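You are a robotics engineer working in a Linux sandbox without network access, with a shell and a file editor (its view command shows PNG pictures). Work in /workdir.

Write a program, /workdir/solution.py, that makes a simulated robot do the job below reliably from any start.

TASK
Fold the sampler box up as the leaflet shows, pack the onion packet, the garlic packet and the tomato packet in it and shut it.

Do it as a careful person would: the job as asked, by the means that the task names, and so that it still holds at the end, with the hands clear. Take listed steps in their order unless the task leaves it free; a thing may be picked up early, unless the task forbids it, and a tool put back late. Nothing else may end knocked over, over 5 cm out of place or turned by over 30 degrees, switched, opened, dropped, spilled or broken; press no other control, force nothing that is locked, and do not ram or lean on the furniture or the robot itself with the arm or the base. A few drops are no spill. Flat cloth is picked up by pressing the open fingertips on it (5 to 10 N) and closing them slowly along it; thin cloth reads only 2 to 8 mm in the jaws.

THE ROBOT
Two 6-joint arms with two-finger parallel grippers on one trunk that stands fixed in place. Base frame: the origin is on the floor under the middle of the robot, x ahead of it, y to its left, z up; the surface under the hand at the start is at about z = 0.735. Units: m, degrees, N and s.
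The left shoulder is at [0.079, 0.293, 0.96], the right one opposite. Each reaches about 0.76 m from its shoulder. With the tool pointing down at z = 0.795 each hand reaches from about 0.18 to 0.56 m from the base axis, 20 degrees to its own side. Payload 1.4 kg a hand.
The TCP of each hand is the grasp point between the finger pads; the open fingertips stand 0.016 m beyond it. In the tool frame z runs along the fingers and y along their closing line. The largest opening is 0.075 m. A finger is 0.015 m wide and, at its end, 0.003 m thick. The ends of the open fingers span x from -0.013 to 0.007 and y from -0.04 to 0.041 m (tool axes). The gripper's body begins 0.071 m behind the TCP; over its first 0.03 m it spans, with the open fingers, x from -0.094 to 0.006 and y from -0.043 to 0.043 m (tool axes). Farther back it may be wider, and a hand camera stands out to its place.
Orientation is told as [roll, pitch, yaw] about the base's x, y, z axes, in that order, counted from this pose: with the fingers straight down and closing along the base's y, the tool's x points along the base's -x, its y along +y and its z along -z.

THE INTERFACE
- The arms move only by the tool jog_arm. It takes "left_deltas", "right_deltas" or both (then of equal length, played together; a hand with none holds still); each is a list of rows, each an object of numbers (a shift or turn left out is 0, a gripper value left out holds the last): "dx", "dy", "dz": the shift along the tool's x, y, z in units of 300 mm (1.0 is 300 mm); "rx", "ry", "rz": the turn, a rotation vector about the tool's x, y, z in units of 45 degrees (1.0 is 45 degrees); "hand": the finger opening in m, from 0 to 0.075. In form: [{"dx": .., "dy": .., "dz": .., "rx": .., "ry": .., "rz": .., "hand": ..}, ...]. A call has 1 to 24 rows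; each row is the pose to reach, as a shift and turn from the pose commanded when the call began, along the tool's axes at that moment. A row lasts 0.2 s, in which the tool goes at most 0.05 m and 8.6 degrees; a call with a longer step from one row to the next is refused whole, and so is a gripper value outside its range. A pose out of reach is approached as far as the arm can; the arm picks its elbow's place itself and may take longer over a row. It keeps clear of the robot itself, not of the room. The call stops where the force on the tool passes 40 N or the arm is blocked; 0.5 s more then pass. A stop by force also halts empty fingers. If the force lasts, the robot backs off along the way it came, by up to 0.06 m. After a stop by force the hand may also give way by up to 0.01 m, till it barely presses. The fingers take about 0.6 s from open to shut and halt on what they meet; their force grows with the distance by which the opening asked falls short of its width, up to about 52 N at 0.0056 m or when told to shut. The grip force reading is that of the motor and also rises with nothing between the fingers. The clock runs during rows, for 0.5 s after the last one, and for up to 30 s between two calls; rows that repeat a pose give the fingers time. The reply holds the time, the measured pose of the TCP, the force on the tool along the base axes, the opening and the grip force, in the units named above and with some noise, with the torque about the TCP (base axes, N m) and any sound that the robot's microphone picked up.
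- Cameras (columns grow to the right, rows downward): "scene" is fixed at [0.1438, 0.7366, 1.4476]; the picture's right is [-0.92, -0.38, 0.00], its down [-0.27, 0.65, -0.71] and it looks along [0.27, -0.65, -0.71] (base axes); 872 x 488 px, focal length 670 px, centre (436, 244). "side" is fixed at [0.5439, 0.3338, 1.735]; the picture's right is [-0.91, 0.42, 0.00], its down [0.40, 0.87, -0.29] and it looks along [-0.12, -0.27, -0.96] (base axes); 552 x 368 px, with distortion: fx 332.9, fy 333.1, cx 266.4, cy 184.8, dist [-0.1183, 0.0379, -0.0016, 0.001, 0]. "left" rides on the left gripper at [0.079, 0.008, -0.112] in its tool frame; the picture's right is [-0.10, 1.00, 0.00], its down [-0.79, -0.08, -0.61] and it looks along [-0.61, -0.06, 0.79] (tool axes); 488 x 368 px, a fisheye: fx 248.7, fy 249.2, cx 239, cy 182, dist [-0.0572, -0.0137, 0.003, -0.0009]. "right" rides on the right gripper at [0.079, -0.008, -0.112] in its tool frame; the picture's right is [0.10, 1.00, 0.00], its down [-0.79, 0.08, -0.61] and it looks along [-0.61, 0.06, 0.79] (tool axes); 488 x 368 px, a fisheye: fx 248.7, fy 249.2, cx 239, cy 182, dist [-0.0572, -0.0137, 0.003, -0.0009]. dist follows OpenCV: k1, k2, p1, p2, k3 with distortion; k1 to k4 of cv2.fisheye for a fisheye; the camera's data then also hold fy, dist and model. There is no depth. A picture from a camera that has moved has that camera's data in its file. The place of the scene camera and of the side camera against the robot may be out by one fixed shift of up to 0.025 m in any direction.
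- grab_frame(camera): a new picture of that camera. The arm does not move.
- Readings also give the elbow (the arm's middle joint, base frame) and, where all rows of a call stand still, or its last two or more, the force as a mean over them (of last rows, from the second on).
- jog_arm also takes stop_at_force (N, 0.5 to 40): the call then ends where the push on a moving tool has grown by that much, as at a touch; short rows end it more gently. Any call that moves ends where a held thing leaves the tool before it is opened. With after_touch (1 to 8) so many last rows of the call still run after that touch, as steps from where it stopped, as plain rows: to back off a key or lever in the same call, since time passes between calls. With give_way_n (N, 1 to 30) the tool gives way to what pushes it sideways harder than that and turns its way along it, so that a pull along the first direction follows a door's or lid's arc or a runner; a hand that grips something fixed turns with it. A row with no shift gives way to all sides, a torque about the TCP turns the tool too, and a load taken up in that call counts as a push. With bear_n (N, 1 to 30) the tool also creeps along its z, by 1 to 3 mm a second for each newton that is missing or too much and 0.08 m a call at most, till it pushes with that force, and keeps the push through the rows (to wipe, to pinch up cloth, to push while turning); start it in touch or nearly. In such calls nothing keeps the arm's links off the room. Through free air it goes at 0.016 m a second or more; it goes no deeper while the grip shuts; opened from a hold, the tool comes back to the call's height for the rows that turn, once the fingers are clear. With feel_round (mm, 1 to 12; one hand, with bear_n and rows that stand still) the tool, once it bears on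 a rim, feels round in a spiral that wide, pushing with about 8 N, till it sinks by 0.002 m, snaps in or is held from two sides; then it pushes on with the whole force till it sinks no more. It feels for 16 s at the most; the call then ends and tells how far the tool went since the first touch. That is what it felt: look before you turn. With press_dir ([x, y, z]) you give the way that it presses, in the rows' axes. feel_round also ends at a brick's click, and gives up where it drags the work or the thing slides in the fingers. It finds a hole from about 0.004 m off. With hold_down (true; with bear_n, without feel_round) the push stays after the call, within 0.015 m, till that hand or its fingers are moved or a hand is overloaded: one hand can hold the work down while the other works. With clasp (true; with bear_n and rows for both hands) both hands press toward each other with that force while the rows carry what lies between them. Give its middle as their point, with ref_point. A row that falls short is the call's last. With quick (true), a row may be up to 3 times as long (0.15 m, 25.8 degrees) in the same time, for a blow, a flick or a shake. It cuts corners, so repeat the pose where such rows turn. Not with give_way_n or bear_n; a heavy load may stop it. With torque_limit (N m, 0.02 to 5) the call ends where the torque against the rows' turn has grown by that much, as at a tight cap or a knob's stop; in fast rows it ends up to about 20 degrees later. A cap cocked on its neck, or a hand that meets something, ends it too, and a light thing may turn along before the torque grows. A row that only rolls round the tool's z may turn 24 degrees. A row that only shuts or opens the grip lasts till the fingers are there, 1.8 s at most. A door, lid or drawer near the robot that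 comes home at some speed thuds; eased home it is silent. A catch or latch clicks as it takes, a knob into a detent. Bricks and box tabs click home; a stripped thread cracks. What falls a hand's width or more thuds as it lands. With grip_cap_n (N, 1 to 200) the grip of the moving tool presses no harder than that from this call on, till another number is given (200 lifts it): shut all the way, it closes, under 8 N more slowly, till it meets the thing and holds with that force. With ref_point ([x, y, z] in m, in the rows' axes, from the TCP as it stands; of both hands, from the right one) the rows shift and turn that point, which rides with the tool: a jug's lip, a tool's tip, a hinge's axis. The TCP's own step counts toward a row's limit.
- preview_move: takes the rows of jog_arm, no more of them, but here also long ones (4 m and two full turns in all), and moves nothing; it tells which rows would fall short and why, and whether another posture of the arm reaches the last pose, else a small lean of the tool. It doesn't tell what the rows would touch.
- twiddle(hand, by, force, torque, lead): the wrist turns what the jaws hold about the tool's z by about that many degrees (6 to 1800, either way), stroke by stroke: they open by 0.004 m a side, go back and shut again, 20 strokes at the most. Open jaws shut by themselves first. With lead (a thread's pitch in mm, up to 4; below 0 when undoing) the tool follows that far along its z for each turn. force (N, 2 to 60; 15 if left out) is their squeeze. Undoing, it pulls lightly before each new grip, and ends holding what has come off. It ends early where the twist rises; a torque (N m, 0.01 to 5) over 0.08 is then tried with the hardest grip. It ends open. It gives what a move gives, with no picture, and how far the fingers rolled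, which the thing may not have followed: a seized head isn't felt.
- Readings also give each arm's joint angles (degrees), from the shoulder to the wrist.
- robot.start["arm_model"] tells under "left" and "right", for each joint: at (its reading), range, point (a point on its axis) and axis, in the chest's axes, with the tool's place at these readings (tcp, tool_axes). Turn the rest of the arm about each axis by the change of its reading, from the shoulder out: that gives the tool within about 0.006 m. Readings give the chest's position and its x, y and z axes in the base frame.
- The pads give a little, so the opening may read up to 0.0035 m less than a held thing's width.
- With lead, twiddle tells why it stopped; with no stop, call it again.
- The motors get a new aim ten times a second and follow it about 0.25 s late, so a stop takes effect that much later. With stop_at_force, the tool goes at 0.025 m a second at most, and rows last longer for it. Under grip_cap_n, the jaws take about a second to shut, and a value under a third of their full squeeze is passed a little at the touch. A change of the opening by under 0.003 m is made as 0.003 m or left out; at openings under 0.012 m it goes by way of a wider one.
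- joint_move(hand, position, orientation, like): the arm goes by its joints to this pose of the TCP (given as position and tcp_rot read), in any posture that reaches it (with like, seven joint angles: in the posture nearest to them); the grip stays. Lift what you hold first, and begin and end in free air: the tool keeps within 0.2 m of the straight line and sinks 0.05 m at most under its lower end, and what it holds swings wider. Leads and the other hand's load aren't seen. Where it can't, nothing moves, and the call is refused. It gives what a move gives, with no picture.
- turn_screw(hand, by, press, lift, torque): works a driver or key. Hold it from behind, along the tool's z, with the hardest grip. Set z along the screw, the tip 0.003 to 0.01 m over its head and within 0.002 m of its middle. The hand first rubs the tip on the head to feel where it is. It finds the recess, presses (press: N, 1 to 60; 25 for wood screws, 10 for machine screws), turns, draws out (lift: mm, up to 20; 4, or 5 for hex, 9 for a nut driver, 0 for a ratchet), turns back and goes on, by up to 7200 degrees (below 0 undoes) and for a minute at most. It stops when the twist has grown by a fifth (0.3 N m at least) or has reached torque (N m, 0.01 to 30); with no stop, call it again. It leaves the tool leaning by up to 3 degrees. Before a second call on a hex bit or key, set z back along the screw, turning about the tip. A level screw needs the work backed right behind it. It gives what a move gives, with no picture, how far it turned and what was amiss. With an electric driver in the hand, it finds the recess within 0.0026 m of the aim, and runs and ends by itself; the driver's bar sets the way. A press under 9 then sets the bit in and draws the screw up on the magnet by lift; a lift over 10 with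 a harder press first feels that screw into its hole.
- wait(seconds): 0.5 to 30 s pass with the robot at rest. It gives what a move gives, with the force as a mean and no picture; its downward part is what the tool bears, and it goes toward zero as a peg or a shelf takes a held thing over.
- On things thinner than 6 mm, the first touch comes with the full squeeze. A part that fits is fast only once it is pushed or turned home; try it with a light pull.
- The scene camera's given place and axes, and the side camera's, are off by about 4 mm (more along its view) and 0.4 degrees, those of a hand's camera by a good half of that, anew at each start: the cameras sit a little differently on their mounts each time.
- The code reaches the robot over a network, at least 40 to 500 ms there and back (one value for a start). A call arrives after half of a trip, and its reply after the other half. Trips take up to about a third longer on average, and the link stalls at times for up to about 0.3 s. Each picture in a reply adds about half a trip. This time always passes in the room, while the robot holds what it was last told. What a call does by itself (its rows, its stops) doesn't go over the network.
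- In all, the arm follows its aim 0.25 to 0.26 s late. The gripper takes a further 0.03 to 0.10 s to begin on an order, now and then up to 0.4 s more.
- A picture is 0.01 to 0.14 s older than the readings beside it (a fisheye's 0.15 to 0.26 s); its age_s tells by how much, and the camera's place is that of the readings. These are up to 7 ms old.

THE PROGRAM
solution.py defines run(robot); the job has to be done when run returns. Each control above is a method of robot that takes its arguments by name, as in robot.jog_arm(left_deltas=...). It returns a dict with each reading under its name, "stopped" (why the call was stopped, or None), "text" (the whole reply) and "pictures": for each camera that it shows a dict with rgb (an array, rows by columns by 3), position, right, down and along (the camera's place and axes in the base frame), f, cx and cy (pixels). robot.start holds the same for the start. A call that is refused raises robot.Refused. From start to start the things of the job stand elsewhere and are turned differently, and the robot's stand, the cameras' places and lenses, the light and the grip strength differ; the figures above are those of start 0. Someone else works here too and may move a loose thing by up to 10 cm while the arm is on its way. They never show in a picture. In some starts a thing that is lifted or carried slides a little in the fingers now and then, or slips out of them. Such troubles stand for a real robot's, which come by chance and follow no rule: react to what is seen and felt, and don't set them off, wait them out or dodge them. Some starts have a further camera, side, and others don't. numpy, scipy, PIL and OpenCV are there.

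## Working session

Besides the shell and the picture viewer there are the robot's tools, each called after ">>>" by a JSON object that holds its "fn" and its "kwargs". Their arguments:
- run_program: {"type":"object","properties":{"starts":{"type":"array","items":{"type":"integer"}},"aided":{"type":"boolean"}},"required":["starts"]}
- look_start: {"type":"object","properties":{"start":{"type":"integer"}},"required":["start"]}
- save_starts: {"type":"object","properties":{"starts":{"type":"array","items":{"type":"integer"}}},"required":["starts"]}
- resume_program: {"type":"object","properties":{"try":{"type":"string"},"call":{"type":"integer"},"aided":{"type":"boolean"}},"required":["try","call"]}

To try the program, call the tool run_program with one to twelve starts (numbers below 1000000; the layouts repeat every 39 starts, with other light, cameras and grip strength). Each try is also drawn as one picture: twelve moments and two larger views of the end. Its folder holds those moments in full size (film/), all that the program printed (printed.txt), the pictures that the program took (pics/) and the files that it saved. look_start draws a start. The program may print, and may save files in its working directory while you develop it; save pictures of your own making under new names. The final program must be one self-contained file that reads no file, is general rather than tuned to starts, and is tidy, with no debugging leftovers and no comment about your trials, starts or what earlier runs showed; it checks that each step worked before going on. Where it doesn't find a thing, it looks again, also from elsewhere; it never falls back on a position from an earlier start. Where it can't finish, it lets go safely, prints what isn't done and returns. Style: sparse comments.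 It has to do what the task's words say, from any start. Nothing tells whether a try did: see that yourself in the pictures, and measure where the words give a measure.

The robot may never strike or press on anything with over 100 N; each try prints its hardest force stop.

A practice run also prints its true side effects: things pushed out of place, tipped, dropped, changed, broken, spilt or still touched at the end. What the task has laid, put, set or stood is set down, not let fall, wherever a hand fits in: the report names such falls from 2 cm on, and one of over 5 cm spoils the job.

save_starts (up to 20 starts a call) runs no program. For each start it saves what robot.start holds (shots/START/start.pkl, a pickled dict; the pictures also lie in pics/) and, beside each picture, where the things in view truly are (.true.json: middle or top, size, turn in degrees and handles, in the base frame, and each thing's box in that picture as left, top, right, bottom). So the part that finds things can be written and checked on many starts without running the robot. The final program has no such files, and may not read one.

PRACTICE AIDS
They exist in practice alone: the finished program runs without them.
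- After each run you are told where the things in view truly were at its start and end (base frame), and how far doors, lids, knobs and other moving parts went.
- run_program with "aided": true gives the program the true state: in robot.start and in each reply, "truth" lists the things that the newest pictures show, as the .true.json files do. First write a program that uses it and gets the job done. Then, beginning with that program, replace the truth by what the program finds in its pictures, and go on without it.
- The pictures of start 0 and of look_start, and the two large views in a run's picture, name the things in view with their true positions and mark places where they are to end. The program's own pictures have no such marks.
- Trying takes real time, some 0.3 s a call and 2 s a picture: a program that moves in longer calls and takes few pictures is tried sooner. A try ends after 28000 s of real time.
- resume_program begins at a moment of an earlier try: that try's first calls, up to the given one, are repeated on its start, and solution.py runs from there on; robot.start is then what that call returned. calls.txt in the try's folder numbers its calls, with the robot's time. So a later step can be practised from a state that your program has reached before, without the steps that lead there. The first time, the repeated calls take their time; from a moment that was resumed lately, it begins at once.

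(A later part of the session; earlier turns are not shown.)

```bash
cd /workdir/dev && cat f_crew.py
```

```text
# ---------------------------------------------------------------- getting about

VIEWS = ((0, 0.2, (0, 0)), (70, 0.13, (5, 15)), (-70, 0.13, (5, -15)), (0, 0.11, (20, 0)))


def facing(arm, point):
    """Axes over a point with y toward the arm's foot and z up."""
    y = unit(np.r_[arm.points[0, :2] - point[:2], 0])
    return pose(np.column_stack([np.cross(y, EZ), y, EZ]), point)


class Crew:
    """Both hands at the table: where things are, and how the arms get about between them."""

    def __init__(self, robot):
        self.rig = Rig(robot)
        self.arms = self.rig.arms
        self.box = self.table = self.laden = None
        self.packets, self.packed, self.extra, self.setbacks = {}, {}, {}, []
        self.parks = {h: pose(rot(EZ, s * 5) @ DOWN, (0.3, s * 0.33, TABLE + 0.24)) for h, s in zip(HANDS, (1, -1))}

    def room_for(self, hand, T, jaw):
        """Clearances of an arm in free air: from the table, its joints' limits, tall things and the card, and that of its load."""
        spare, spheres = limb(self.arms[hand], T, jaw)
        rooms = [(spheres[..., 9:, :] @ [0, 0, 1, -1]).min(-1) - TABLE - 0.03, (spare - 3) / 800]
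        if self.table:
            rooms.append(self.table.overhead(spheres))
        if self.box:
            rooms.append(arm_off_card(self.box, T, jaw, spheres) - 0.008)
        if hand == self.laden:
            rooms.append(off_card(self.box, carry(T, TIP[None]), 0.06))
        return np.stack(rooms, -1)

    def stops(self, hand, start, end):
        """Joint angles at which an arm may halt: the two ends, its park, and each end lifted, swung out and drawn in."""
        arm = self.arms[hand]
        park = posture(arm, self.parks[hand])[0] - arm.offset
        stops = [start, end, park]
        for q in (start, end):
            lifted, spare, _ = posture(arm, shifted(arm.fk(q), 0.07 * EZ))
            stops += [lifted] * int(spare > 3) + [q + np.radians([swing, -14, 0, 6, 0, 0]) for swing in (0, -25)] + [np.r_[q[0], park[1:4], q[4:]]]
        return np.array(stops[:2] + [np.clip(q, arm.limits[:, 0] + 0.08, arm.limits[:, 1] - 0.08) for q in stops[2:]])

    def route(self, stops, jaws, barred):
        """The shortest clear row of stops for both arms."""
        @lru_cache(maxsize=None)
        def leg(k, i, j):
            arm = self.arms[HANDS[k]]
            T = arm.fk(np.linspace(stops[k][i], stops[k][j], 20) + arm.offset)
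            room = self.room_for(HANDS[k], T, jaws[k])
            return limb(arm, T, jaws[k])[1], (room > np.minimum(0, np.minimum(room[0] * (i < 2), room[-1] * (j < 2))) - 0.002).all()
        left, right = (np.abs(s[:, None] - s).max(-1) for s in stops)
        left, right = left[:, None, :, None], right[None, :, None, :]
        length = np.maximum(left, right) + 0.2 * (left + right)
        least = min(0.03, *(apart(leg(0, i, i)[0][0], leg(1, i, i)[0][0]) for i in (0, 1))) - 0.003
        queue, done = [(0, 0, [(0, 0)], True)], set()
        while queue:
            _, cost, route, checked = heapq.heappop(queue)
            here = route[-1]
            if here in done:
                continue
            if not checked:
                (A, free_a), (B, free_b) = (leg(k, route[-2][k], here[k]) for k in (0, 1))
                between = apart(A, B)
                if free_a and free_b and between.min() > least and route[-2:] not in barred:
                    cost += 30 * np.maximum(0.07 - between, 0).mean()
                    heapq.heappush(queue, (cost + length[here][1, 1], cost, route, True))
            elif here == (1, 1):
                return route
            else:
                done.add(here)
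                for node, step in np.ndenumerate(length[here] + cost + 0.1):
                    heapq.heappush(queue, (step + length[node][1, 1], step, route + [node], False))
        raise Trouble('no clear way for the arms')

    def travel(self, **goals):
        """Bring hands to Ways in free air, round each other and over the card."""
        arms, barred = list(self.arms.values()), []
        if self.box and any(hand_off_card(self.box, way.T, way.jaw) < -0.001 for way in goals.values()):
            raise Trouble('the box is in the way')
        ends = [arm.reaching(goals[h].T, posture(arm, goals[h].T)[0]) if h in goals else arm.q_goal for h, arm in self.arms.items()]
        grips = [goals[h].grip if h in goals and h != self.laden else arm.jaw for h, arm in self.arms.items()]
        stops = [self.stops(arm.name, arm.q_goal, end) for arm, end in zip(arms, ends)]

        def along(route, k, shares):
            return [stops[k][a[k]] + (stops[k][b[k]] - stops[k][a[k]]) * s for a, b in zip(route, route[1:]) for s in shares(a, b)]

        def allowed(route):
            shares = np.linspace(0, 1, 24 // (len(route) - 1) + 1)[1:]
            return self.rig.allowed(**{arm.name: [Way(arm.fk(q + arm.offset)) for q in along(route, k, lambda a, b: shares)] for k, arm in enumerate(arms)})

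        def eased(a, b):
            span = max(np.abs((stops[k][b[k]] - stops[k][a[k]]) * [14, 14, 11, 8.5, 8.5, 8.5]).max() for k in (0, 1))
            s = np.linspace(0, 1, int(span) + 3)[1:]
            return s + 0.6 * s * (1 - s) * (2 * s - 1)
        while True:
            route = self.route(stops, [max(arm.opening, grip) for arm, grip in zip(arms, grips)], barred)
            if allowed(route):
                break
            if len(barred) > 7:
                raise Trouble('no clear way for the arms')
            end = next((n for n in range(2, len(route)) if not allowed(route[:n])), len(route))
            barred.append(route[end - 2:end])
        for arm in arms:
            arm.lag = LAG.copy()
        self.rig.follow({arm.name: [(q, grips[k], np.zeros(6)) for q in along(route, k, eased)] for k, arm in enumerate(arms)})

    def may_visit(self, hand, poses):
        """Whether the robot would take a hand straight to the first of some poses and on through the others."""
        arm = self.arms[hand]
        before = arm.fk(np.linspace(arm.q_goal + arm.offset, posture(arm, poses[0])[0], 8)[1:-1])
        return self.rig.allowed(**{hand: [Way(T) for T in (*before, *poses)]})

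    def park(self):
        self.travel(**{h: Way(self.parks[h], 0.075) for h in HANDS})

    def recover(self):
        """Open the hands unless one carries a packet, draw them off whatever they touch, and park them."""
        for h, arm in self.arms.items():
            for step in range(5):
                low = arm.tool[2, 3] < TABLE + 0.13
                with contextlib.suppress(Trouble):
                    if low and step == 0 and 0.0015 < arm.opening < 0.07 and h != self.laden:
                        self.rig.move(0.08, squeeze=200, **{h: [Way(arm.tool, min(arm.opening + 0.02 + 0.05 * (arm.opening > 0.014), 0.075))] * 2})
                    elif low and step:
                        way = Way(arm.tool, arm.jaw)
                        self.rig.move(0.08, **{h: [way.back(0.04) if self.rig.allowed(**{h: [way.back(0.04)]}) else way.free(0.03 * EZ)]})
        for _ in range(3):
            with contextlib.suppress(Trouble):
                self.park()
                break
        for h, arm in self.arms.items():
            if not arm.synced or gap(arm.tool, self.parks[h])[0] > 0.05:
                with contextlib.suppress(Trouble):
                    self.rig.jump(h, shifted(self.parks[h], 0.01 * EZ))

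    # ------------------------------------------------------------ looking

    def viewpoint(self, hand, point, roll=0, height=0.17, lean=(0, 0), avoid=None):
        """A pose in easy reach from which a hand's camera has the point well in its picture."""
        arm = self.arms[hand]
        frame = facing(arm, point)
        options = []
        for back, out, rise in itertools.product(np.arange(0, 0.4, 0.02), (0, 12, 24), (0, 0.05)):
            R = leaning(frame, 90 + roll, lean[0] + out, lean[1])
            options.append((back + out / 300 + 2 * rise, pose(R, point + (height + rise) * EZ + (back + 0.3 * height - 0.03) * frame[:3, 1])))
        T = np.array([T for _, T in options])
        spare, spheres = limb(arm, T, 0.075)
        room = self.room_for(hand, T, 0.075).min(-1)
        score = np.minimum(spare, 12) / 20 - [c for c, _ in options] + 10 * np.minimum(room - 0.01, 0) - (room < 0)
        if avoid is not None:
            score += 20 * np.minimum(apart(spheres, avoid) - 0.07, 0)
        return Way(T[score.argmax()], 0.075)

    def gaze(self, point, hands=HANDS, **how):
        """Pictures of a point from the hands, which go where they see it; the nearer hand has the first choice."""
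        goals, avoid = {h: Way(self.parks[h], 0.075) for h in HANDS}, None
        for h in sorted(hands, key=lambda h: np.linalg.norm(self.arms[h].points[0] - point)):
            if len(hands) == 1:
                avoid = limb(self.arms[other(h)], self.parks[other(h)], 0.075)[1]
            view = self.viewpoint(h, point, avoid=avoid, **how)
            spheres = limb(self.arms[h], view.T, 0.075)[1]
            if avoid is None or apart(spheres, avoid) > 0.06:
                goals[h], avoid = view, spheres
        try:
            self.travel(**goals)
        except Trouble:
            self.recover()
        return [self.rig.picture(h) for h in hands]

    def survey(self):
        """Find the blank, and take from views of it how the arms and cameras truly stand."""
        rig, arms = self.rig, list(self.arms.values())
        for h, arm in self.arms.items():
            rig.jump(h, shifted(arm.tool, 0.01 * EZ))
        near = [rig.picture(h) for h in HANDS]
        self.park()
        for _ in range(3):
            fixed, cams = [[rig.picture(c)] for c in rig.cameras], []
            self.box = locate(near + [shots[0] for shots in fixed], Box.lying(0.4, 0.1, 0), range(-180, 180, 6), 0.6)
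            for h in HANDS:
                for roll, height, lean in VIEWS:
                    cams += self.gaze(carry(self.box.T, mm(0, 50, 0)), [h], roll=roll, height=height, lean=lean)
                for c, shots in zip(rig.cameras, fixed):
                    shots.append(rig.picture(c))
            cams = [max(shots, key=lambda cam: support([cam], self.box)[1] * (1.3 if cam is shots[0] else 1)) for shots in fixed] + cams
            self.box = fit(cams, self.box, (), (*FAR, 2), sway=(0.0015, 0.005), arms=arms)
            if min(agreement(cams[-4:], self.box), agreement(cams[-8:-4], self.box)) > 0.6:
                break
            for arm in arms:
                arm.offset, arm.seat = np.zeros(6), np.eye(4)
            self.park()
            near = [rig.picture(h) for h in HANDS]
        else:
            raise Trouble('the blank is not to be seen')
        rig.places = {c: cam.T for c, cam in zip(rig.cameras, cams)}
        self.packets = {name: find_packet(cams, name, (0.48, -0.15), 0.36, 0.004)[0] for name in PACKETS}
        self.packets = {name: self.seek(name) for name in PACKETS}
        self.table = map_table(cams, self.box, self.packets.values())

    def seek(self, name):
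        """Where a packet lies: looked for where it was, then all over the table from several places."""
        spots = [self.packets.get(name, self.box.T)[:3, 3], self.box.T[:3, 3], *(np.array([0.45, y, TABLE]) for y in (-0.3, -0.1, 0.1, 0.3))]
        for spot, roll in zip(spots * 2, [0] * len(spots) + [60] * len(spots)):
            cams = self.gaze(spot, ['left' if spot[1] > 0.05 else 'right'], roll=roll)
            packet, score = find_packet(cams, name, spot, 0.16)
            if score > 0.45:
                if self.table is None or self.table.at(self.table.tray, packet[:3, 3]):
                    return packet
                return find_packet(cams, name, packet[:3, 3], 0.03, height=TABLE + 0.002)[0]
        raise Trouble('the %s packet is not to be seen' % name)

    def track(self, name):
        """Find a packet, and note how far along the box it lies or else where it is on the table.
        One that was let go in the box and shows nowhere else has tipped over in there."""
        try:
            packet = self.packets[name] = self.seek(name)
        except Trouble:
            if name in self.packed:
                return
            raise
        x, y, _ = carry(inv(self.box.T), packet[:3, 3])
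        self.packed.pop(name, None)
        if abs(x) < 0.082 and abs(y - 0.003) < 0.042:
            self.packed[name] = 1000 * x
            del self.packets[name]
        elif self.box.cast(packet[:3, 3] + EZ, packet[None, :3, 3]).min() == np.inf:
            self.table.add(tray_under([packet]))

    def mind_packets(self):
        """Bring the map up to date with the packets that lie outside the box."""
        if self.packets:
            cams = self.gaze(np.mean([packet[:3, 3] for packet in self.packets.values()], 0), ['right'])
        for name, known in list(self.packets.items()):
            packet, score = find_packet(cams, name, known[:3, 3], 0.03)
            if score < 0.35 or gap(packet, known)[0] > 0.015:
                self.track(name)

    def measure(self, spans):
        """Find the box anew, with the creases that may have moved within their spans."""
        cams, height = [self.rig.picture(c) for c in HANDS], max(0.17, self.box.cloud()[:, 2].max() - TABLE + 0.075)
        for roll in (0, 50, -50):
            cams += self.gaze(self.box.cloud(list(spans) or ['floor']).mean(0) * [1, 1, 0] + TABLE * EZ, roll=roll, height=height)
            cams += [self.rig.picture(c) for c in self.rig.cameras]
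            share, box = read_box(cams, self.box, spans)
            if share < 0.75:
                moved = locate(cams[-2 - len(self.rig.cameras):], box, box.place[2] + np.arange(-42, 43, 6), 0.18 + abs(roll) / 300)
                share, box = max((share, box), read_box(cams, moved, spans), key=lambda found: found[0])
            if share > 0.6:
                self.box = read_lid(cams, box) if 'lid' in spans and box.slope('lid') > LID_DOWN else box
                return
            cams = []
        raise Trouble('the box is not to be made out')

    # ------------------------------------------------------------ running strokes

    def ill_luck(self, place):
        """How often the present step has failed with the box at or near a place."""
        return sum(np.exp(-np.sum((shift_to(failed, place) / [0.06, 0.06, 25]) ** 2)) for failed in self.setbacks)

    def approach(self, task):
        """Bring the hands over the start of the best stroke, and aim it by a last look."""
        trusted = False
        for _ in range(8):
            G, options = planar(self.box.place), task.options(self, self.box.place, 4)
            if not options:
                break
            _, hand, i, hold = options[int(self.ill_luck(self.box.place) + 0.5) % len(options)]
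            helper = Way(self.parks[other(hand)], 0.075) if hold is None else Way(shifted(G @ hold, 0.06 * EZ))
            try:
                self.travel(**{hand: task.strokes[i][0][0].moved(G).free(0.045 * EZ), other(hand): helper})
            except Trouble:
                self.setbacks.append(self.box.place)
                self.recover()
                continue
            share, box = read_box([self.rig.picture(c) for c in (hand, 'scene')], self.box, {})
            if share < 0.6 and not trusted:
                self.measure({})
                trusted = gap(G, planar(self.box.place))[0] < 0.01
                continue
            distance, angle = gap(G, planar(box.place))
            if share > 0.6 or distance < 0.01:
                self.box = box
                if distance + angle / 300 > 0.02:
                    continue
            G, paths = planar(self.box.place), []
            for leg in task.strokes[i]:
                paths.append({hand: [way.moved(G) for way in leg]})
                if hold is not None:
                    paths[-1][other(hand)] = [task.holds.beside(hold, way).moved(G) for way in leg]
            whole = {h: [way for path in paths for way in path[h]] for h in paths[0]}
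            if self.rig.allowed(**{h: [ways[0].free(0.012 * EZ), *ways[::len(ways) // 22 + 1], ways[-1].free(0.035 * EZ)] for h, ways in whole.items()}):
                return hand, task.strokes[i], paths
            self.setbacks.append(self.box.place)
        raise Trouble('no way to get at the %s' % task.name)

    def perform(self, task):
        hand, legs, paths = self.approach(task)
        off = self.box.T[:3, :3] @ task.holds.off if task.holds else 0
        self.rig.move(**legs[0].options, **{h: [ways[0] if h == hand else ways[0].free(off)] for h, ways in paths[0].items()})
        for h, (way,) in paths[0].items():
            self.arms[h].learn()
            if h != hand:
                self.rig.move(0.08, **{h: [way.but(force=0.2 * way.force, speed=0.015), way]})
        for leg, path in zip(legs[1:], paths[1:]):
            if not (leg.unless and leg.unless(self.rig, self.arms[hand])):
                self.run(hand, leg, path, task.persist)
        self.rig.move(0.12, **{h: [ways[-1].free(z * EZ) for z in ((0.015, 0.035) if h == hand else (0, 0.06))] for h, ways in paths[-1].items()})
        if not self.arms[hand].synced:
            self.recover()

    def run(self, hand, leg, path, persist):
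        pushes = {hand: -EZ, **({other(hand): unit(path[other(hand)][-1].force)} if leg[-1].aid else {})}
        self.extra = {h: self.extra.get(h, 0) * bool(leg.firm) for h in pushes}

        def follow(first, retries=3 * persist):
            more = {h: self.extra[h] * pushes[h] if h in pushes else 0 for h in path}
            try:
                self.rig.move(**{'speed': 0.06, **leg.options}, **{h: [w.but(force=w.force + more[h]) for w in ways[first:]] for h, ways in path.items()})
            except Trouble as trouble:
                if not retries or 'left the tool' not in str(trouble):
                    raise
                follow(max(first, np.argmin([gap(way.T, self.arms[hand].tool)[0] for way in path[hand]])), retries - 1)
        follow(0)
        for _ in range(4 if leg.firm else 0):
            short = {h: (carry(path[h][-1].T, path[h][-1].at) - carry(self.arms[h].tool, path[h][-1].at)) @ pushes[h] for h in pushes}
            extra = {h: np.clip(self.extra[h] + 190 * short[h], -max(path[h][-1].force @ pushes[h], 0), leg.firm)
                     for h in pushes if not -0.004 < short[h] < 0.003}
            if all(abs(extra[h] - self.extra[h]) < 0.3 for h in extra):
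                break
            self.extra.update(extra)
            follow(len(leg) - 1)
        if leg.rest:
            self.rig.rest(leg.rest)
        if leg.finds and not leg.finds[0] < self.arms[hand].opening < leg.finds[1]:
            raise Trouble('the %s hand missed its grip' % hand)

    def slide(self, route):
        """Bring the box along a route, or a part of it; tells whether there was a way."""
        for count in (9, 7, 5, 3):
            task = slide_task(self.box, route[:count])
            if task.options(self, self.box.place):
                self.perform(task)
                self.box = Box.lying(*route[count - 1], self.box.angles)
                self.measure({})
                return True
        return False

    def routes(self, tasks, now):
        """Routes to places at which a task would cost less than now."""
        searches = [(now - 0.15, *COARSE)] if now < 1.6 else [(1.45, *COARSE), (min(now - 0.15, 2.4), *FINE)]
        for search in searches:
            routes = (route_to(self.table, self.box, place) for place in stations(self, tasks, *search))
            yield from itertools.islice((route for route in routes if route is not None), 10)

    def prepare(self, tasks):
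        """The task that goes best, after the box has been brought to where one goes well."""
        if not tasks:
            raise Trouble('it is out of reach')
        for good in (0.9, 1.3, 1.8, 2.5):
            now = min(task.cost(self, self.box.place) for task in tasks) + self.ill_luck(self.box.place) / 4
            if now < good:
                break
            for n, route in enumerate(self.routes(tasks, now)):
                if n == 0 and good == 0.9:
                    self.mind_packets()
                    route = route_to(self.table, self.box, route[-1])
                if route is not None and self.slide(route):
                    break
            else:
                break
        return min(tasks, key=lambda task: task.cost(self, self.box.place))
```

```bash
cd /workdir/dev && cat c_table.py; cat mont.py; ls /workdir/runs/111_start400031/pics | wc -l;  ls /workdir/runs/111_start400031/film; grep -n "grab_frame" /workdir/runs/111_start400031/calls.txt | tail -90 | cut -c1-100
```

```text
# ---------------------------------------------------------------- the table and the packets

PACKETS = {'onion': 2, 'garlic': 1, 'tomato': 0}
TRAY_TOP = TABLE + 0.006


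def packet_print(name, yaw, cell, flipped):
    """What a packet shows from above in red, green and blue: its label and some of its rings, and nothing round them."""
    n = int(0.056 / cell)
    x, y = np.tensordot(rot(EZ, -yaw)[:2, :2], np.mgrid[-n:n + 1, -n:n + 1] * cell * 1000, 1)
    rings = [(0, 11, -29)] if flipped else [(0, -11.4, 2.5), (0, 11.8, -6.6), (1, -13.2, -19.5)]
    parts = [(ink, np.hypot(x - a, y - b) - 11.2) for ink, a, b in rings]
    parts.append((PACKETS[name], np.maximum(np.abs(x) - 21, np.abs(y - 24) - 10 + flipped)))
    inks = np.zeros(x.shape + (3,), np.float32)
    for ink, beyond in parts:
        inks[..., ink] += np.clip(0.5 - beyond / 4, 0, 1)
    return (1.6 * inks - 0.6 * ((np.abs(x) < 27) & (np.abs(y) < 44))[..., None]).astype(np.float32) / inks.sum()


def find_packet(cams, name, around, radius, cell=0.002, height=TRAY_TOP):
    """The pose of a packet's underside, with x across it, and how well the pictures match it (1 at best)."""
    n = int((radius + 0.056) / cell)
    grid = np.mgrid[-n:n + 1, -n:n + 1, 0:1].reshape(3, 2 * n + 1, -1).transpose(1, 2, 0) * cell + [*around[:2], height + 0.014]
    views = [cam.sample(grid, cam.inks()) for cam in cams]
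    seen = np.maximum(sum(valid * 1.0 for valid, _ in views), 1)
    inks = (sum(inks * valid[..., None] for valid, inks in views) / seen[..., None]).astype(np.float32)

    def match(yaw, flipped):
        _, score, _, (j, i) = cv2.minMaxLoc(cv2.matchTemplate(inks, packet_print(name, yaw, cell, flipped), cv2.TM_CCORR))
        return score * (0.8 if flipped else 1), yaw, flipped, i + int(0.056 / cell), j + int(0.056 / cell)
    _, yaw, flipped, _, _ = max(match(yaw, flipped) for yaw in range(-180, 180, 12) for flipped in (0, 1))
    score, yaw, _, i, j = max(match(yaw + turn, flipped) for turn in range(-8, 9, 2))
    return pose(rot(EZ, yaw), (*grid[i, j, :2], height)), score


def straddle(packet, others):
    """The shift across a packet and the opening at which neither finger comes down on another packet."""
    outline = np.mgrid[-26:27:4, -44:45:4, 0:1].reshape(3, -1).T / 1000
    P = np.vstack([carry(inv(packet) @ T, outline) for T in others] + [[EX, -EX]])
    beside = P[np.abs(P[:, 1]) < 0.02, 0]
    right, left = (np.clip((x[x > 0].min() - 0.03) / 2, 0.001, 0.0105) for x in (beside, -beside))
    return packet[:3, 0] * (right - left) / 2, 0.052 + right + left


def covering(T, V):
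    """The cells of the plan that a convex outline V covers under a transform."""
    cells = np.zeros(Plan.X.shape, np.uint8)
    return cv2.fillConvexPoly(cells, np.int32(Plan.cells(carry(T, V))[:, ::-1] * 16), 1, shift=4) > 0


def tray_under(packets):
    return np.any([covering(T, SQUARE * mm(60, 68, 0)) for T in packets], 0)


def map_table(cams, box, packets):
    """Lines that most views agree on give the table's near edge and the foot of what stands at its back."""
    slopes = []
    for cam in cams:
        valid, light = cam.sample(Plan.POINTS, cam.layers()[1])
        slope = np.abs([cv2.Sobel(light, -1, 0, 1), cv2.Sobel(light, -1, 1, 0)]) / 8
        slopes.append(np.ma.array(np.minimum(slope, 0.06), mask=[cv2.erode(np.uint8(valid), None) == 0] * 2))
    across, along = np.ma.median(np.ma.array(slopes), 0).filled(0.06)
    tray = tray_under(packets)
    known = cv2.dilate(np.uint8(tray | np.any([covering(box.frames[n], PANELS[n].V) for n in NAMES], 0)), np.ones((9, 9))) > 0
    line = np.ma.array(cv2.GaussianBlur(across, (1, 5), 1), mask=known)
    line = np.min([np.ma.median(line[:, (Plan.Y[0] > a) & (Plan.Y[0] < b)], 1).filled(1) for a, b in ((-0.3, 0.1), (0.1, 0.45), (0.47, 0.64))], 0)
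    xs = Plan.X[:, 0]
    edge = max([0.13, *xs[(line > 0.012) & (xs < 0.42)]]) - 0.004
    busy = (cv2.GaussianBlur(np.hypot(across, along), (0, 0), 2) > 0.022) & ~known & (Plan.X > 0.52) & (np.abs(Plan.Y - 0.16) < 0.46)
    _, labels, stats, _ = cv2.connectedComponentsWithStats(np.uint8(busy))
    return Table(edge, tray, np.maximum.accumulate(busy & (stats[labels, cv2.CC_STAT_AREA] > 250), 0))


class Table:
    """What else stands on the table: distances from anything at all, and from anything tall."""

    def __init__(self, edge, tray, tall):
        self.edge, self.tray, self.tall, self.taken = edge, tray, tall, tall
        self.add(tray)

    def add(self, cells):
        self.taken = self.taken | cells
        self.room, self.headroom = (cv2.distanceTransform(np.uint8(~m), cv2.DIST_L2, 5) * Plan.CELL for m in (self.taken, self.tall))

    @staticmethod
    def at(grid, P):
        i, j = np.moveaxis(np.clip(Plan.cells(P).round().astype(int), 0, np.array(grid.shape) - 1), -1, 0)
        return grid[i, j]

    def hindrance(self, T, spheres, jaw):
        """inf for strokes T[n, k] in which a finger would miss the table or meet a thing on it, or the arm would."""
        tips = carry(T, TIP + np.multiply.outer(jaw, [EY / 2, -EY / 2]))
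        bad = (tips[..., 2] < TABLE + 0.008) & (tips[..., 0] < self.edge + 0.015)
        bad |= (tips[..., 2] < TABLE + 0.035) & (self.at(self.room, tips) < 0.012)
        body = spheres[..., 9:19, :]
        height = body[..., 2] - body[..., 3] - TABLE
        low = (height < 0.012) | ((height < 0.04) & (self.at(self.room, body) < body[..., 3] + 0.005))
        return np.where(bad.any((1, 2)) | low.any((1, 2)) | (self.overhead(spheres).min(1) < 0), np.inf, 0)

    def overhead(self, spheres):
        return (self.at(self.headroom, spheres) - spheres[..., 3] + 0.15 * (spheres[..., 2] - TABLE) - 0.01).min(-1)

    def clearance(self, box, places):
        """How much room the box would have at each of the places."""
        G, home = planar(places), box.home
        rim, floor = carry(G, home.cloud()[::3]), carry(G, PANELS['floor'].V)
        return np.minimum(np.minimum(self.at(self.room, rim), rim[..., 0] - 0.12).min(-1), floor[..., 0].min(-1) - self.edge + 0.03)
import sys,cv2,numpy as np,glob
# usage: mont.py cols scale files...
cols=int(sys.argv[1]);s=float(sys.argv[2]);ims=[cv2.imread(f) for f in sys.argv[3:]]
H=int(368*s);ims=[cv2.resize(i,(int(i.shape[1]*H/i.shape[0]),H),interpolation=cv2.INTER_AREA if H<i.shape[0] else cv2.INTER_CUBIC) for i in ims]
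for i,f in zip(ims,sys.argv[3:]): cv2.putText(i,f.split('/')[-1][:-4],(4,14),0,.5,(0,255,255),1)
rows=[np.hstack(ims[i:i+cols]) for i in range(0,len(ims),cols)];W=max(r.shape[1] for r in rows)
cv2.imwrite('/workdir/pics/r.png',np.vstack([np.pad(r,((0,0),(0,W-r.shape[1]),(0,0))) for r in rows]))
1224
00_0s.png
01_865s.png
02_1337s.png
03_1524s.png
04_1691s.png
05_1800s.png
06_1979s.png
07_2074s.png
08_2158s.png
09_2202s.png
10_2267s.png
11_2311s.png
1433:1433 1925.6 s grab_frame
1434:1434 1925.7 s grab_frame
1435:1435 1925.8 s grab_frame
1438:1438 1931.2 s grab_frame
1442:1442 1939.3 s grab_frame
1443:1443 1939.4 s grab_frame
1461:1461 1974.0 s grab_frame
1462:1462 1974.1 s grab_frame
1465:1465 1978.8 s grab_frame
1466:1466 1978.9 s grab_frame
1467:1467 1979.0 s grab_frame
1468:1468 1979.1 s grab_frame
1471:1471 1994.8 s grab_frame
1472:1472 1994.9 s grab_frame
1479:1479 2006.7 s grab_frame
1480:1480 2006.8 s grab_frame
1483:1483 2010.3 s grab_frame
1484:1484 2010.4 s grab_frame
1485:1485 2010.5 s grab_frame
1486:1486 2010.6 s grab_frame
1489:1489 2027.3 s grab_frame
1490:1490 2027.5 s grab_frame
1498:1498 2037.8 s grab_frame
1499:1499 2038.0 s grab_frame
1502:1502 2042.9 s grab_frame
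1503:1503 2043.0 s grab_frame
1504:1504 2043.1 s grab_frame
1505:1505 2043.2 s grab_frame
1508:1508 2058.8 s grab_frame
1509:1509 2058.8 s grab_frame
1516:1516 2070.6 s grab_frame
1517:1517 2070.7 s grab_frame
1520:1520 2074.2 s grab_frame
1521:1521 2074.3 s grab_frame
1522:1522 2074.4 s grab_frame
1523:1523 2074.5 s grab_frame
1526:1526 2091.0 s grab_frame
1527:1527 2091.1 s grab_frame
1544:1544 2121.9 s grab_frame
1545:1545 2122.0 s grab_frame
1548:1548 2126.8 s grab_frame
1549:1549 2126.9 s grab_frame
1550:1550 2127.0 s grab_frame
1551:1551 2127.1 s grab_frame
1554:1554 2142.2 s grab_frame
1555:1555 2142.3 s grab_frame
1562:1562 2154.1 s grab_frame
1563:1563 2154.2 s grab_frame
1566:1566 2157.5 s grab_frame
1567:1567 2157.6 s grab_frame
1568:1568 2157.7 s grab_frame
1569:1569 2157.8 s grab_frame
1572:1572 2173.2 s grab_frame
1573:1573 2173.3 s grab_frame
1581:1581 2183.7 s grab_frame
1582:1582 2183.8 s grab_frame
1585:1585 2188.7 s grab_frame
1586:1586 2188.8 s grab_frame
1587:1587 2188.9 s grab_frame
1588:1588 2189.0 s grab_frame
1591:1591 2201.7 s grab_frame
1592:1592 2201.8 s grab_frame
1599:1599 2213.7 s grab_frame
1600:1600 2213.8 s grab_frame
1603:1603 2217.1 s grab_frame
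1604:1604 2217.2 s grab_frame
1605:1605 2217.3 s grab_frame
1606:1606 2217.4 s grab_frame
1609:1609 2231.8 s grab_frame
1610:1610 2231.9 s grab_frame
1618:1618 2246.7 s grab_frame
1619:1619 2246.8 s grab_frame
1622:1622 2251.7 s grab_frame
1623:1623 2251.8 s grab_frame
1624:1624 2251.9 s grab_frame
1625:1625 2252.0 s grab_frame
1628:1628 2267.1 s grab_frame
1629:1629 2267.2 s grab_frame
1637:1637 2287.0 s grab_frame
1638:1638 2287.1 s grab_frame
1641:1641 2291.8 s grab_frame
1642:1642 2291.9 s grab_frame
1643:1643 2292.0 s grab_frame
1644:1644 2292.1 s grab_frame
1645:1645 2301.7 s grab_frame
1646:1646 2301.8 s grab_frame
1649:1649 2303.9 s grab_frame
1650:1650 2304.0 s grab_frame
1651:1651 2304.1 s grab_frame
1652:1652 2304.2 s grab_frame
```

```bash
cd /workdir/runs/111_start400031/pics && ls *_scene.png | awk -F_ '$1>930 && $1<1400' | sort -n | tr '\n' ' '; ls | sort -n | tail -3; head -5 ../calls.txt
```

```text
945_scene.png 950_scene.png 986_scene.png 991_scene.png 1026_scene.png 1043_scene.png 1059_scene.png 1064_scene.png 1078_scene.png 1083_scene.png 1098_scene.png 1103_scene.png 1117_scene.png 1122_scene.png 1147_scene.png 1155_scene.png 1170_scene.png 1175_scene.png 1190_scene.png 1195_scene.png 1210_scene.png 1218_scene.png 1233_scene.png 1239_scene.png 1258_scene.png 1266_scene.png 1282_scene.png 1287_scene.png 1303_scene.png 1322_scene.png 1338_scene.png 1351_scene.png 1364_scene.png 1382_scene.png 1398_scene.png 1686_scene.png
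1687_side.json
1687_side.png
1 0.8 s joint_move
2 1.6 s joint_move
3 1.7 s grab_frame
4 1.8 s grab_frame
5 1.9 s preview_move
```

```bash
cd /workdir/runs/111_start400031/pics && python3 /workdir/dev/mont.py 4 0.62 1103_scene.png 1122_scene.png 1147_scene.png 1155_scene.png 1170_scene.png 1175_scene.png 1190_scene.png 1195_scene.png 1210_scene.png 1218_scene.png 1233_scene.png 1239_scene.png 1258_scene.png 1266_scene.png 1282_scene.png 1287_scene.png 1303_scene.png 1322_scene.png 1338_scene.png 1351_scene.png
```

```text
(no output)
```

View /workdir/pics/r.png

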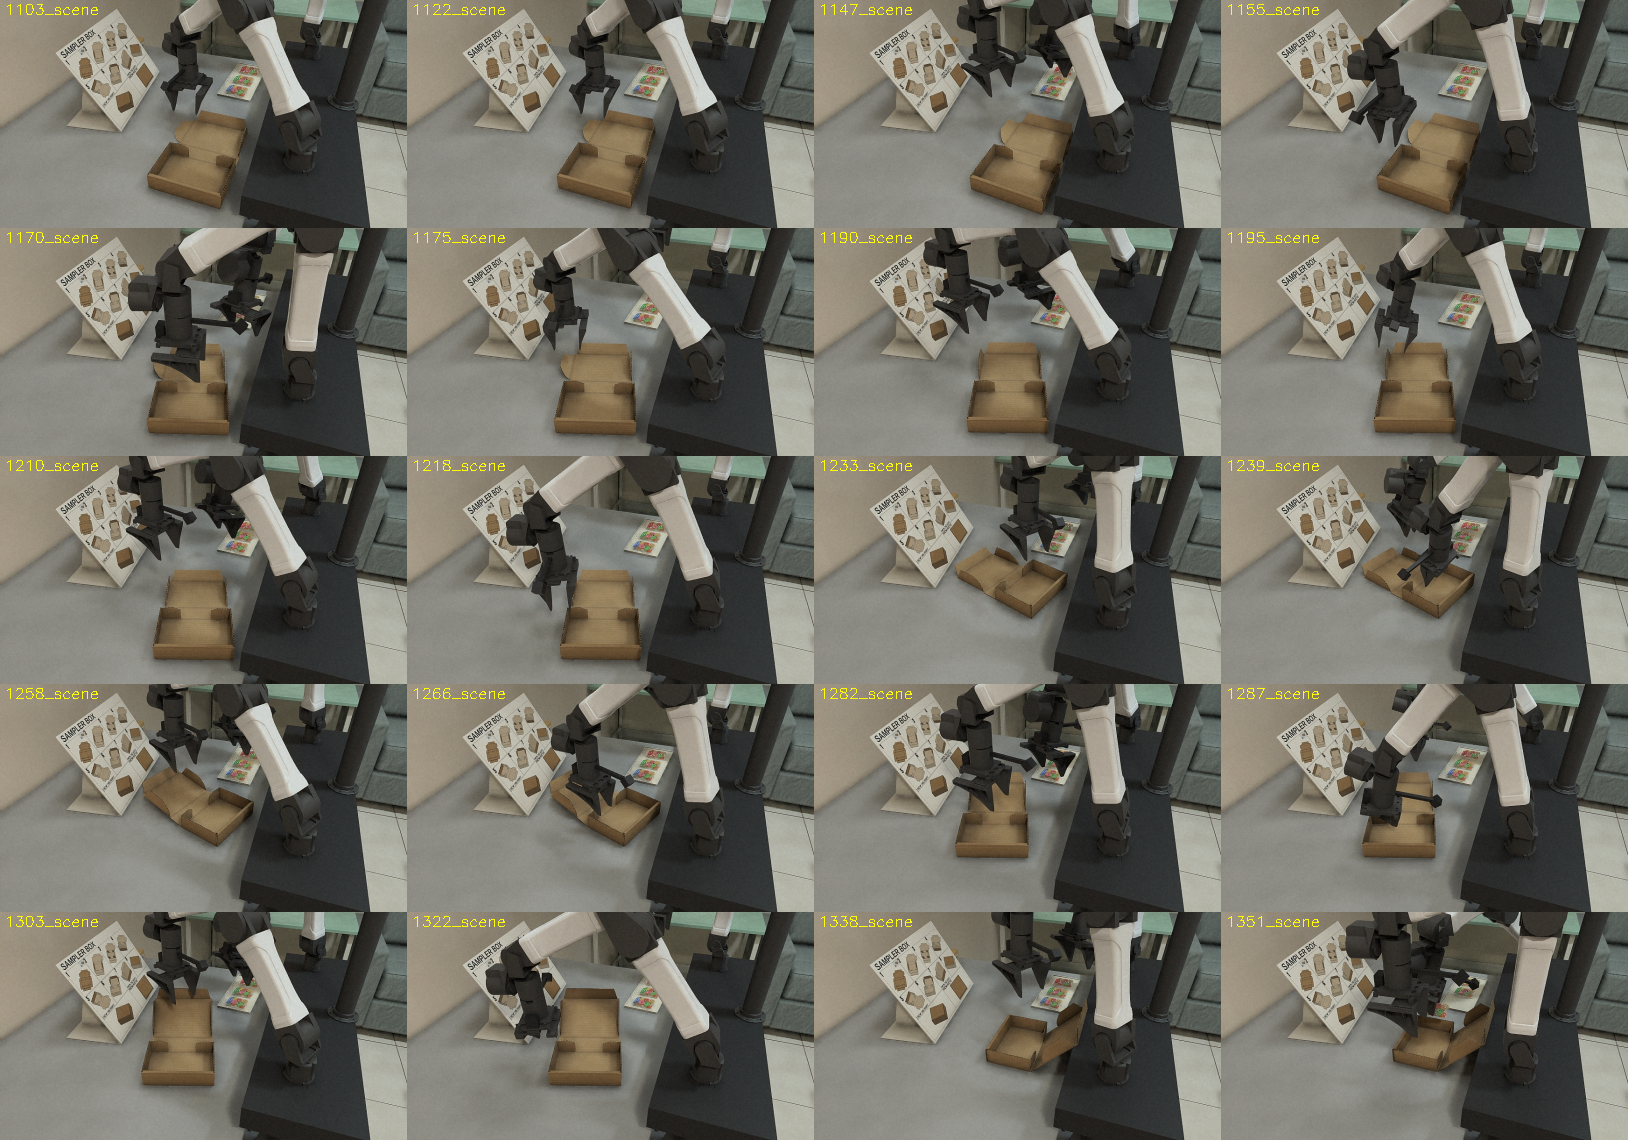

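```bash
cd /workdir/runs/111_start400031/pics && cat > /workdir/dev/crop.py <<'E'
import sys,cv2,numpy as np,glob,os
d,cam,a,b,x0,y0,x1,y1,cols,s=sys.argv[1:11]
fs=sorted(glob.glob(d+'/pics/*_%s.png'%cam),key=lambda f:int(os.path.basename(f).split('_')[0]))
fs=[f for f in fs if int(a)<=int(os.path.basename(f).split('_')[0])<=int(b)]
step=int(sys.argv[11]) if len(sys.argv)>11 else 1
ims=[]
for f in fs[::step]:
    im=cv2.imread(f)[int(y0):int(y1),int(x0):int(x1)]
    im=cv2.resize(im,None,fx=float(s),fy=float(s),interpolation=cv2.INTER_AREA)
    cv2.putText(im,os.path.basename(f).split('_')[0],(4,14),0,.5,(0,255,255),1);ims.append(im)
c=int(cols)
while len(ims)%c: ims.append(ims[0]*0)
cv2.imwrite('/workdir/pics/r.png',np.vstack([np.hstack(ims[i:i+c]) for i in range(0,len(ims),c)]))
E
python3 /workdir/dev/crop.py /workdir/runs/111_start400031 scene 0 1110 300 100 640 400 10 0.45 2
```

```text
(no output)
```

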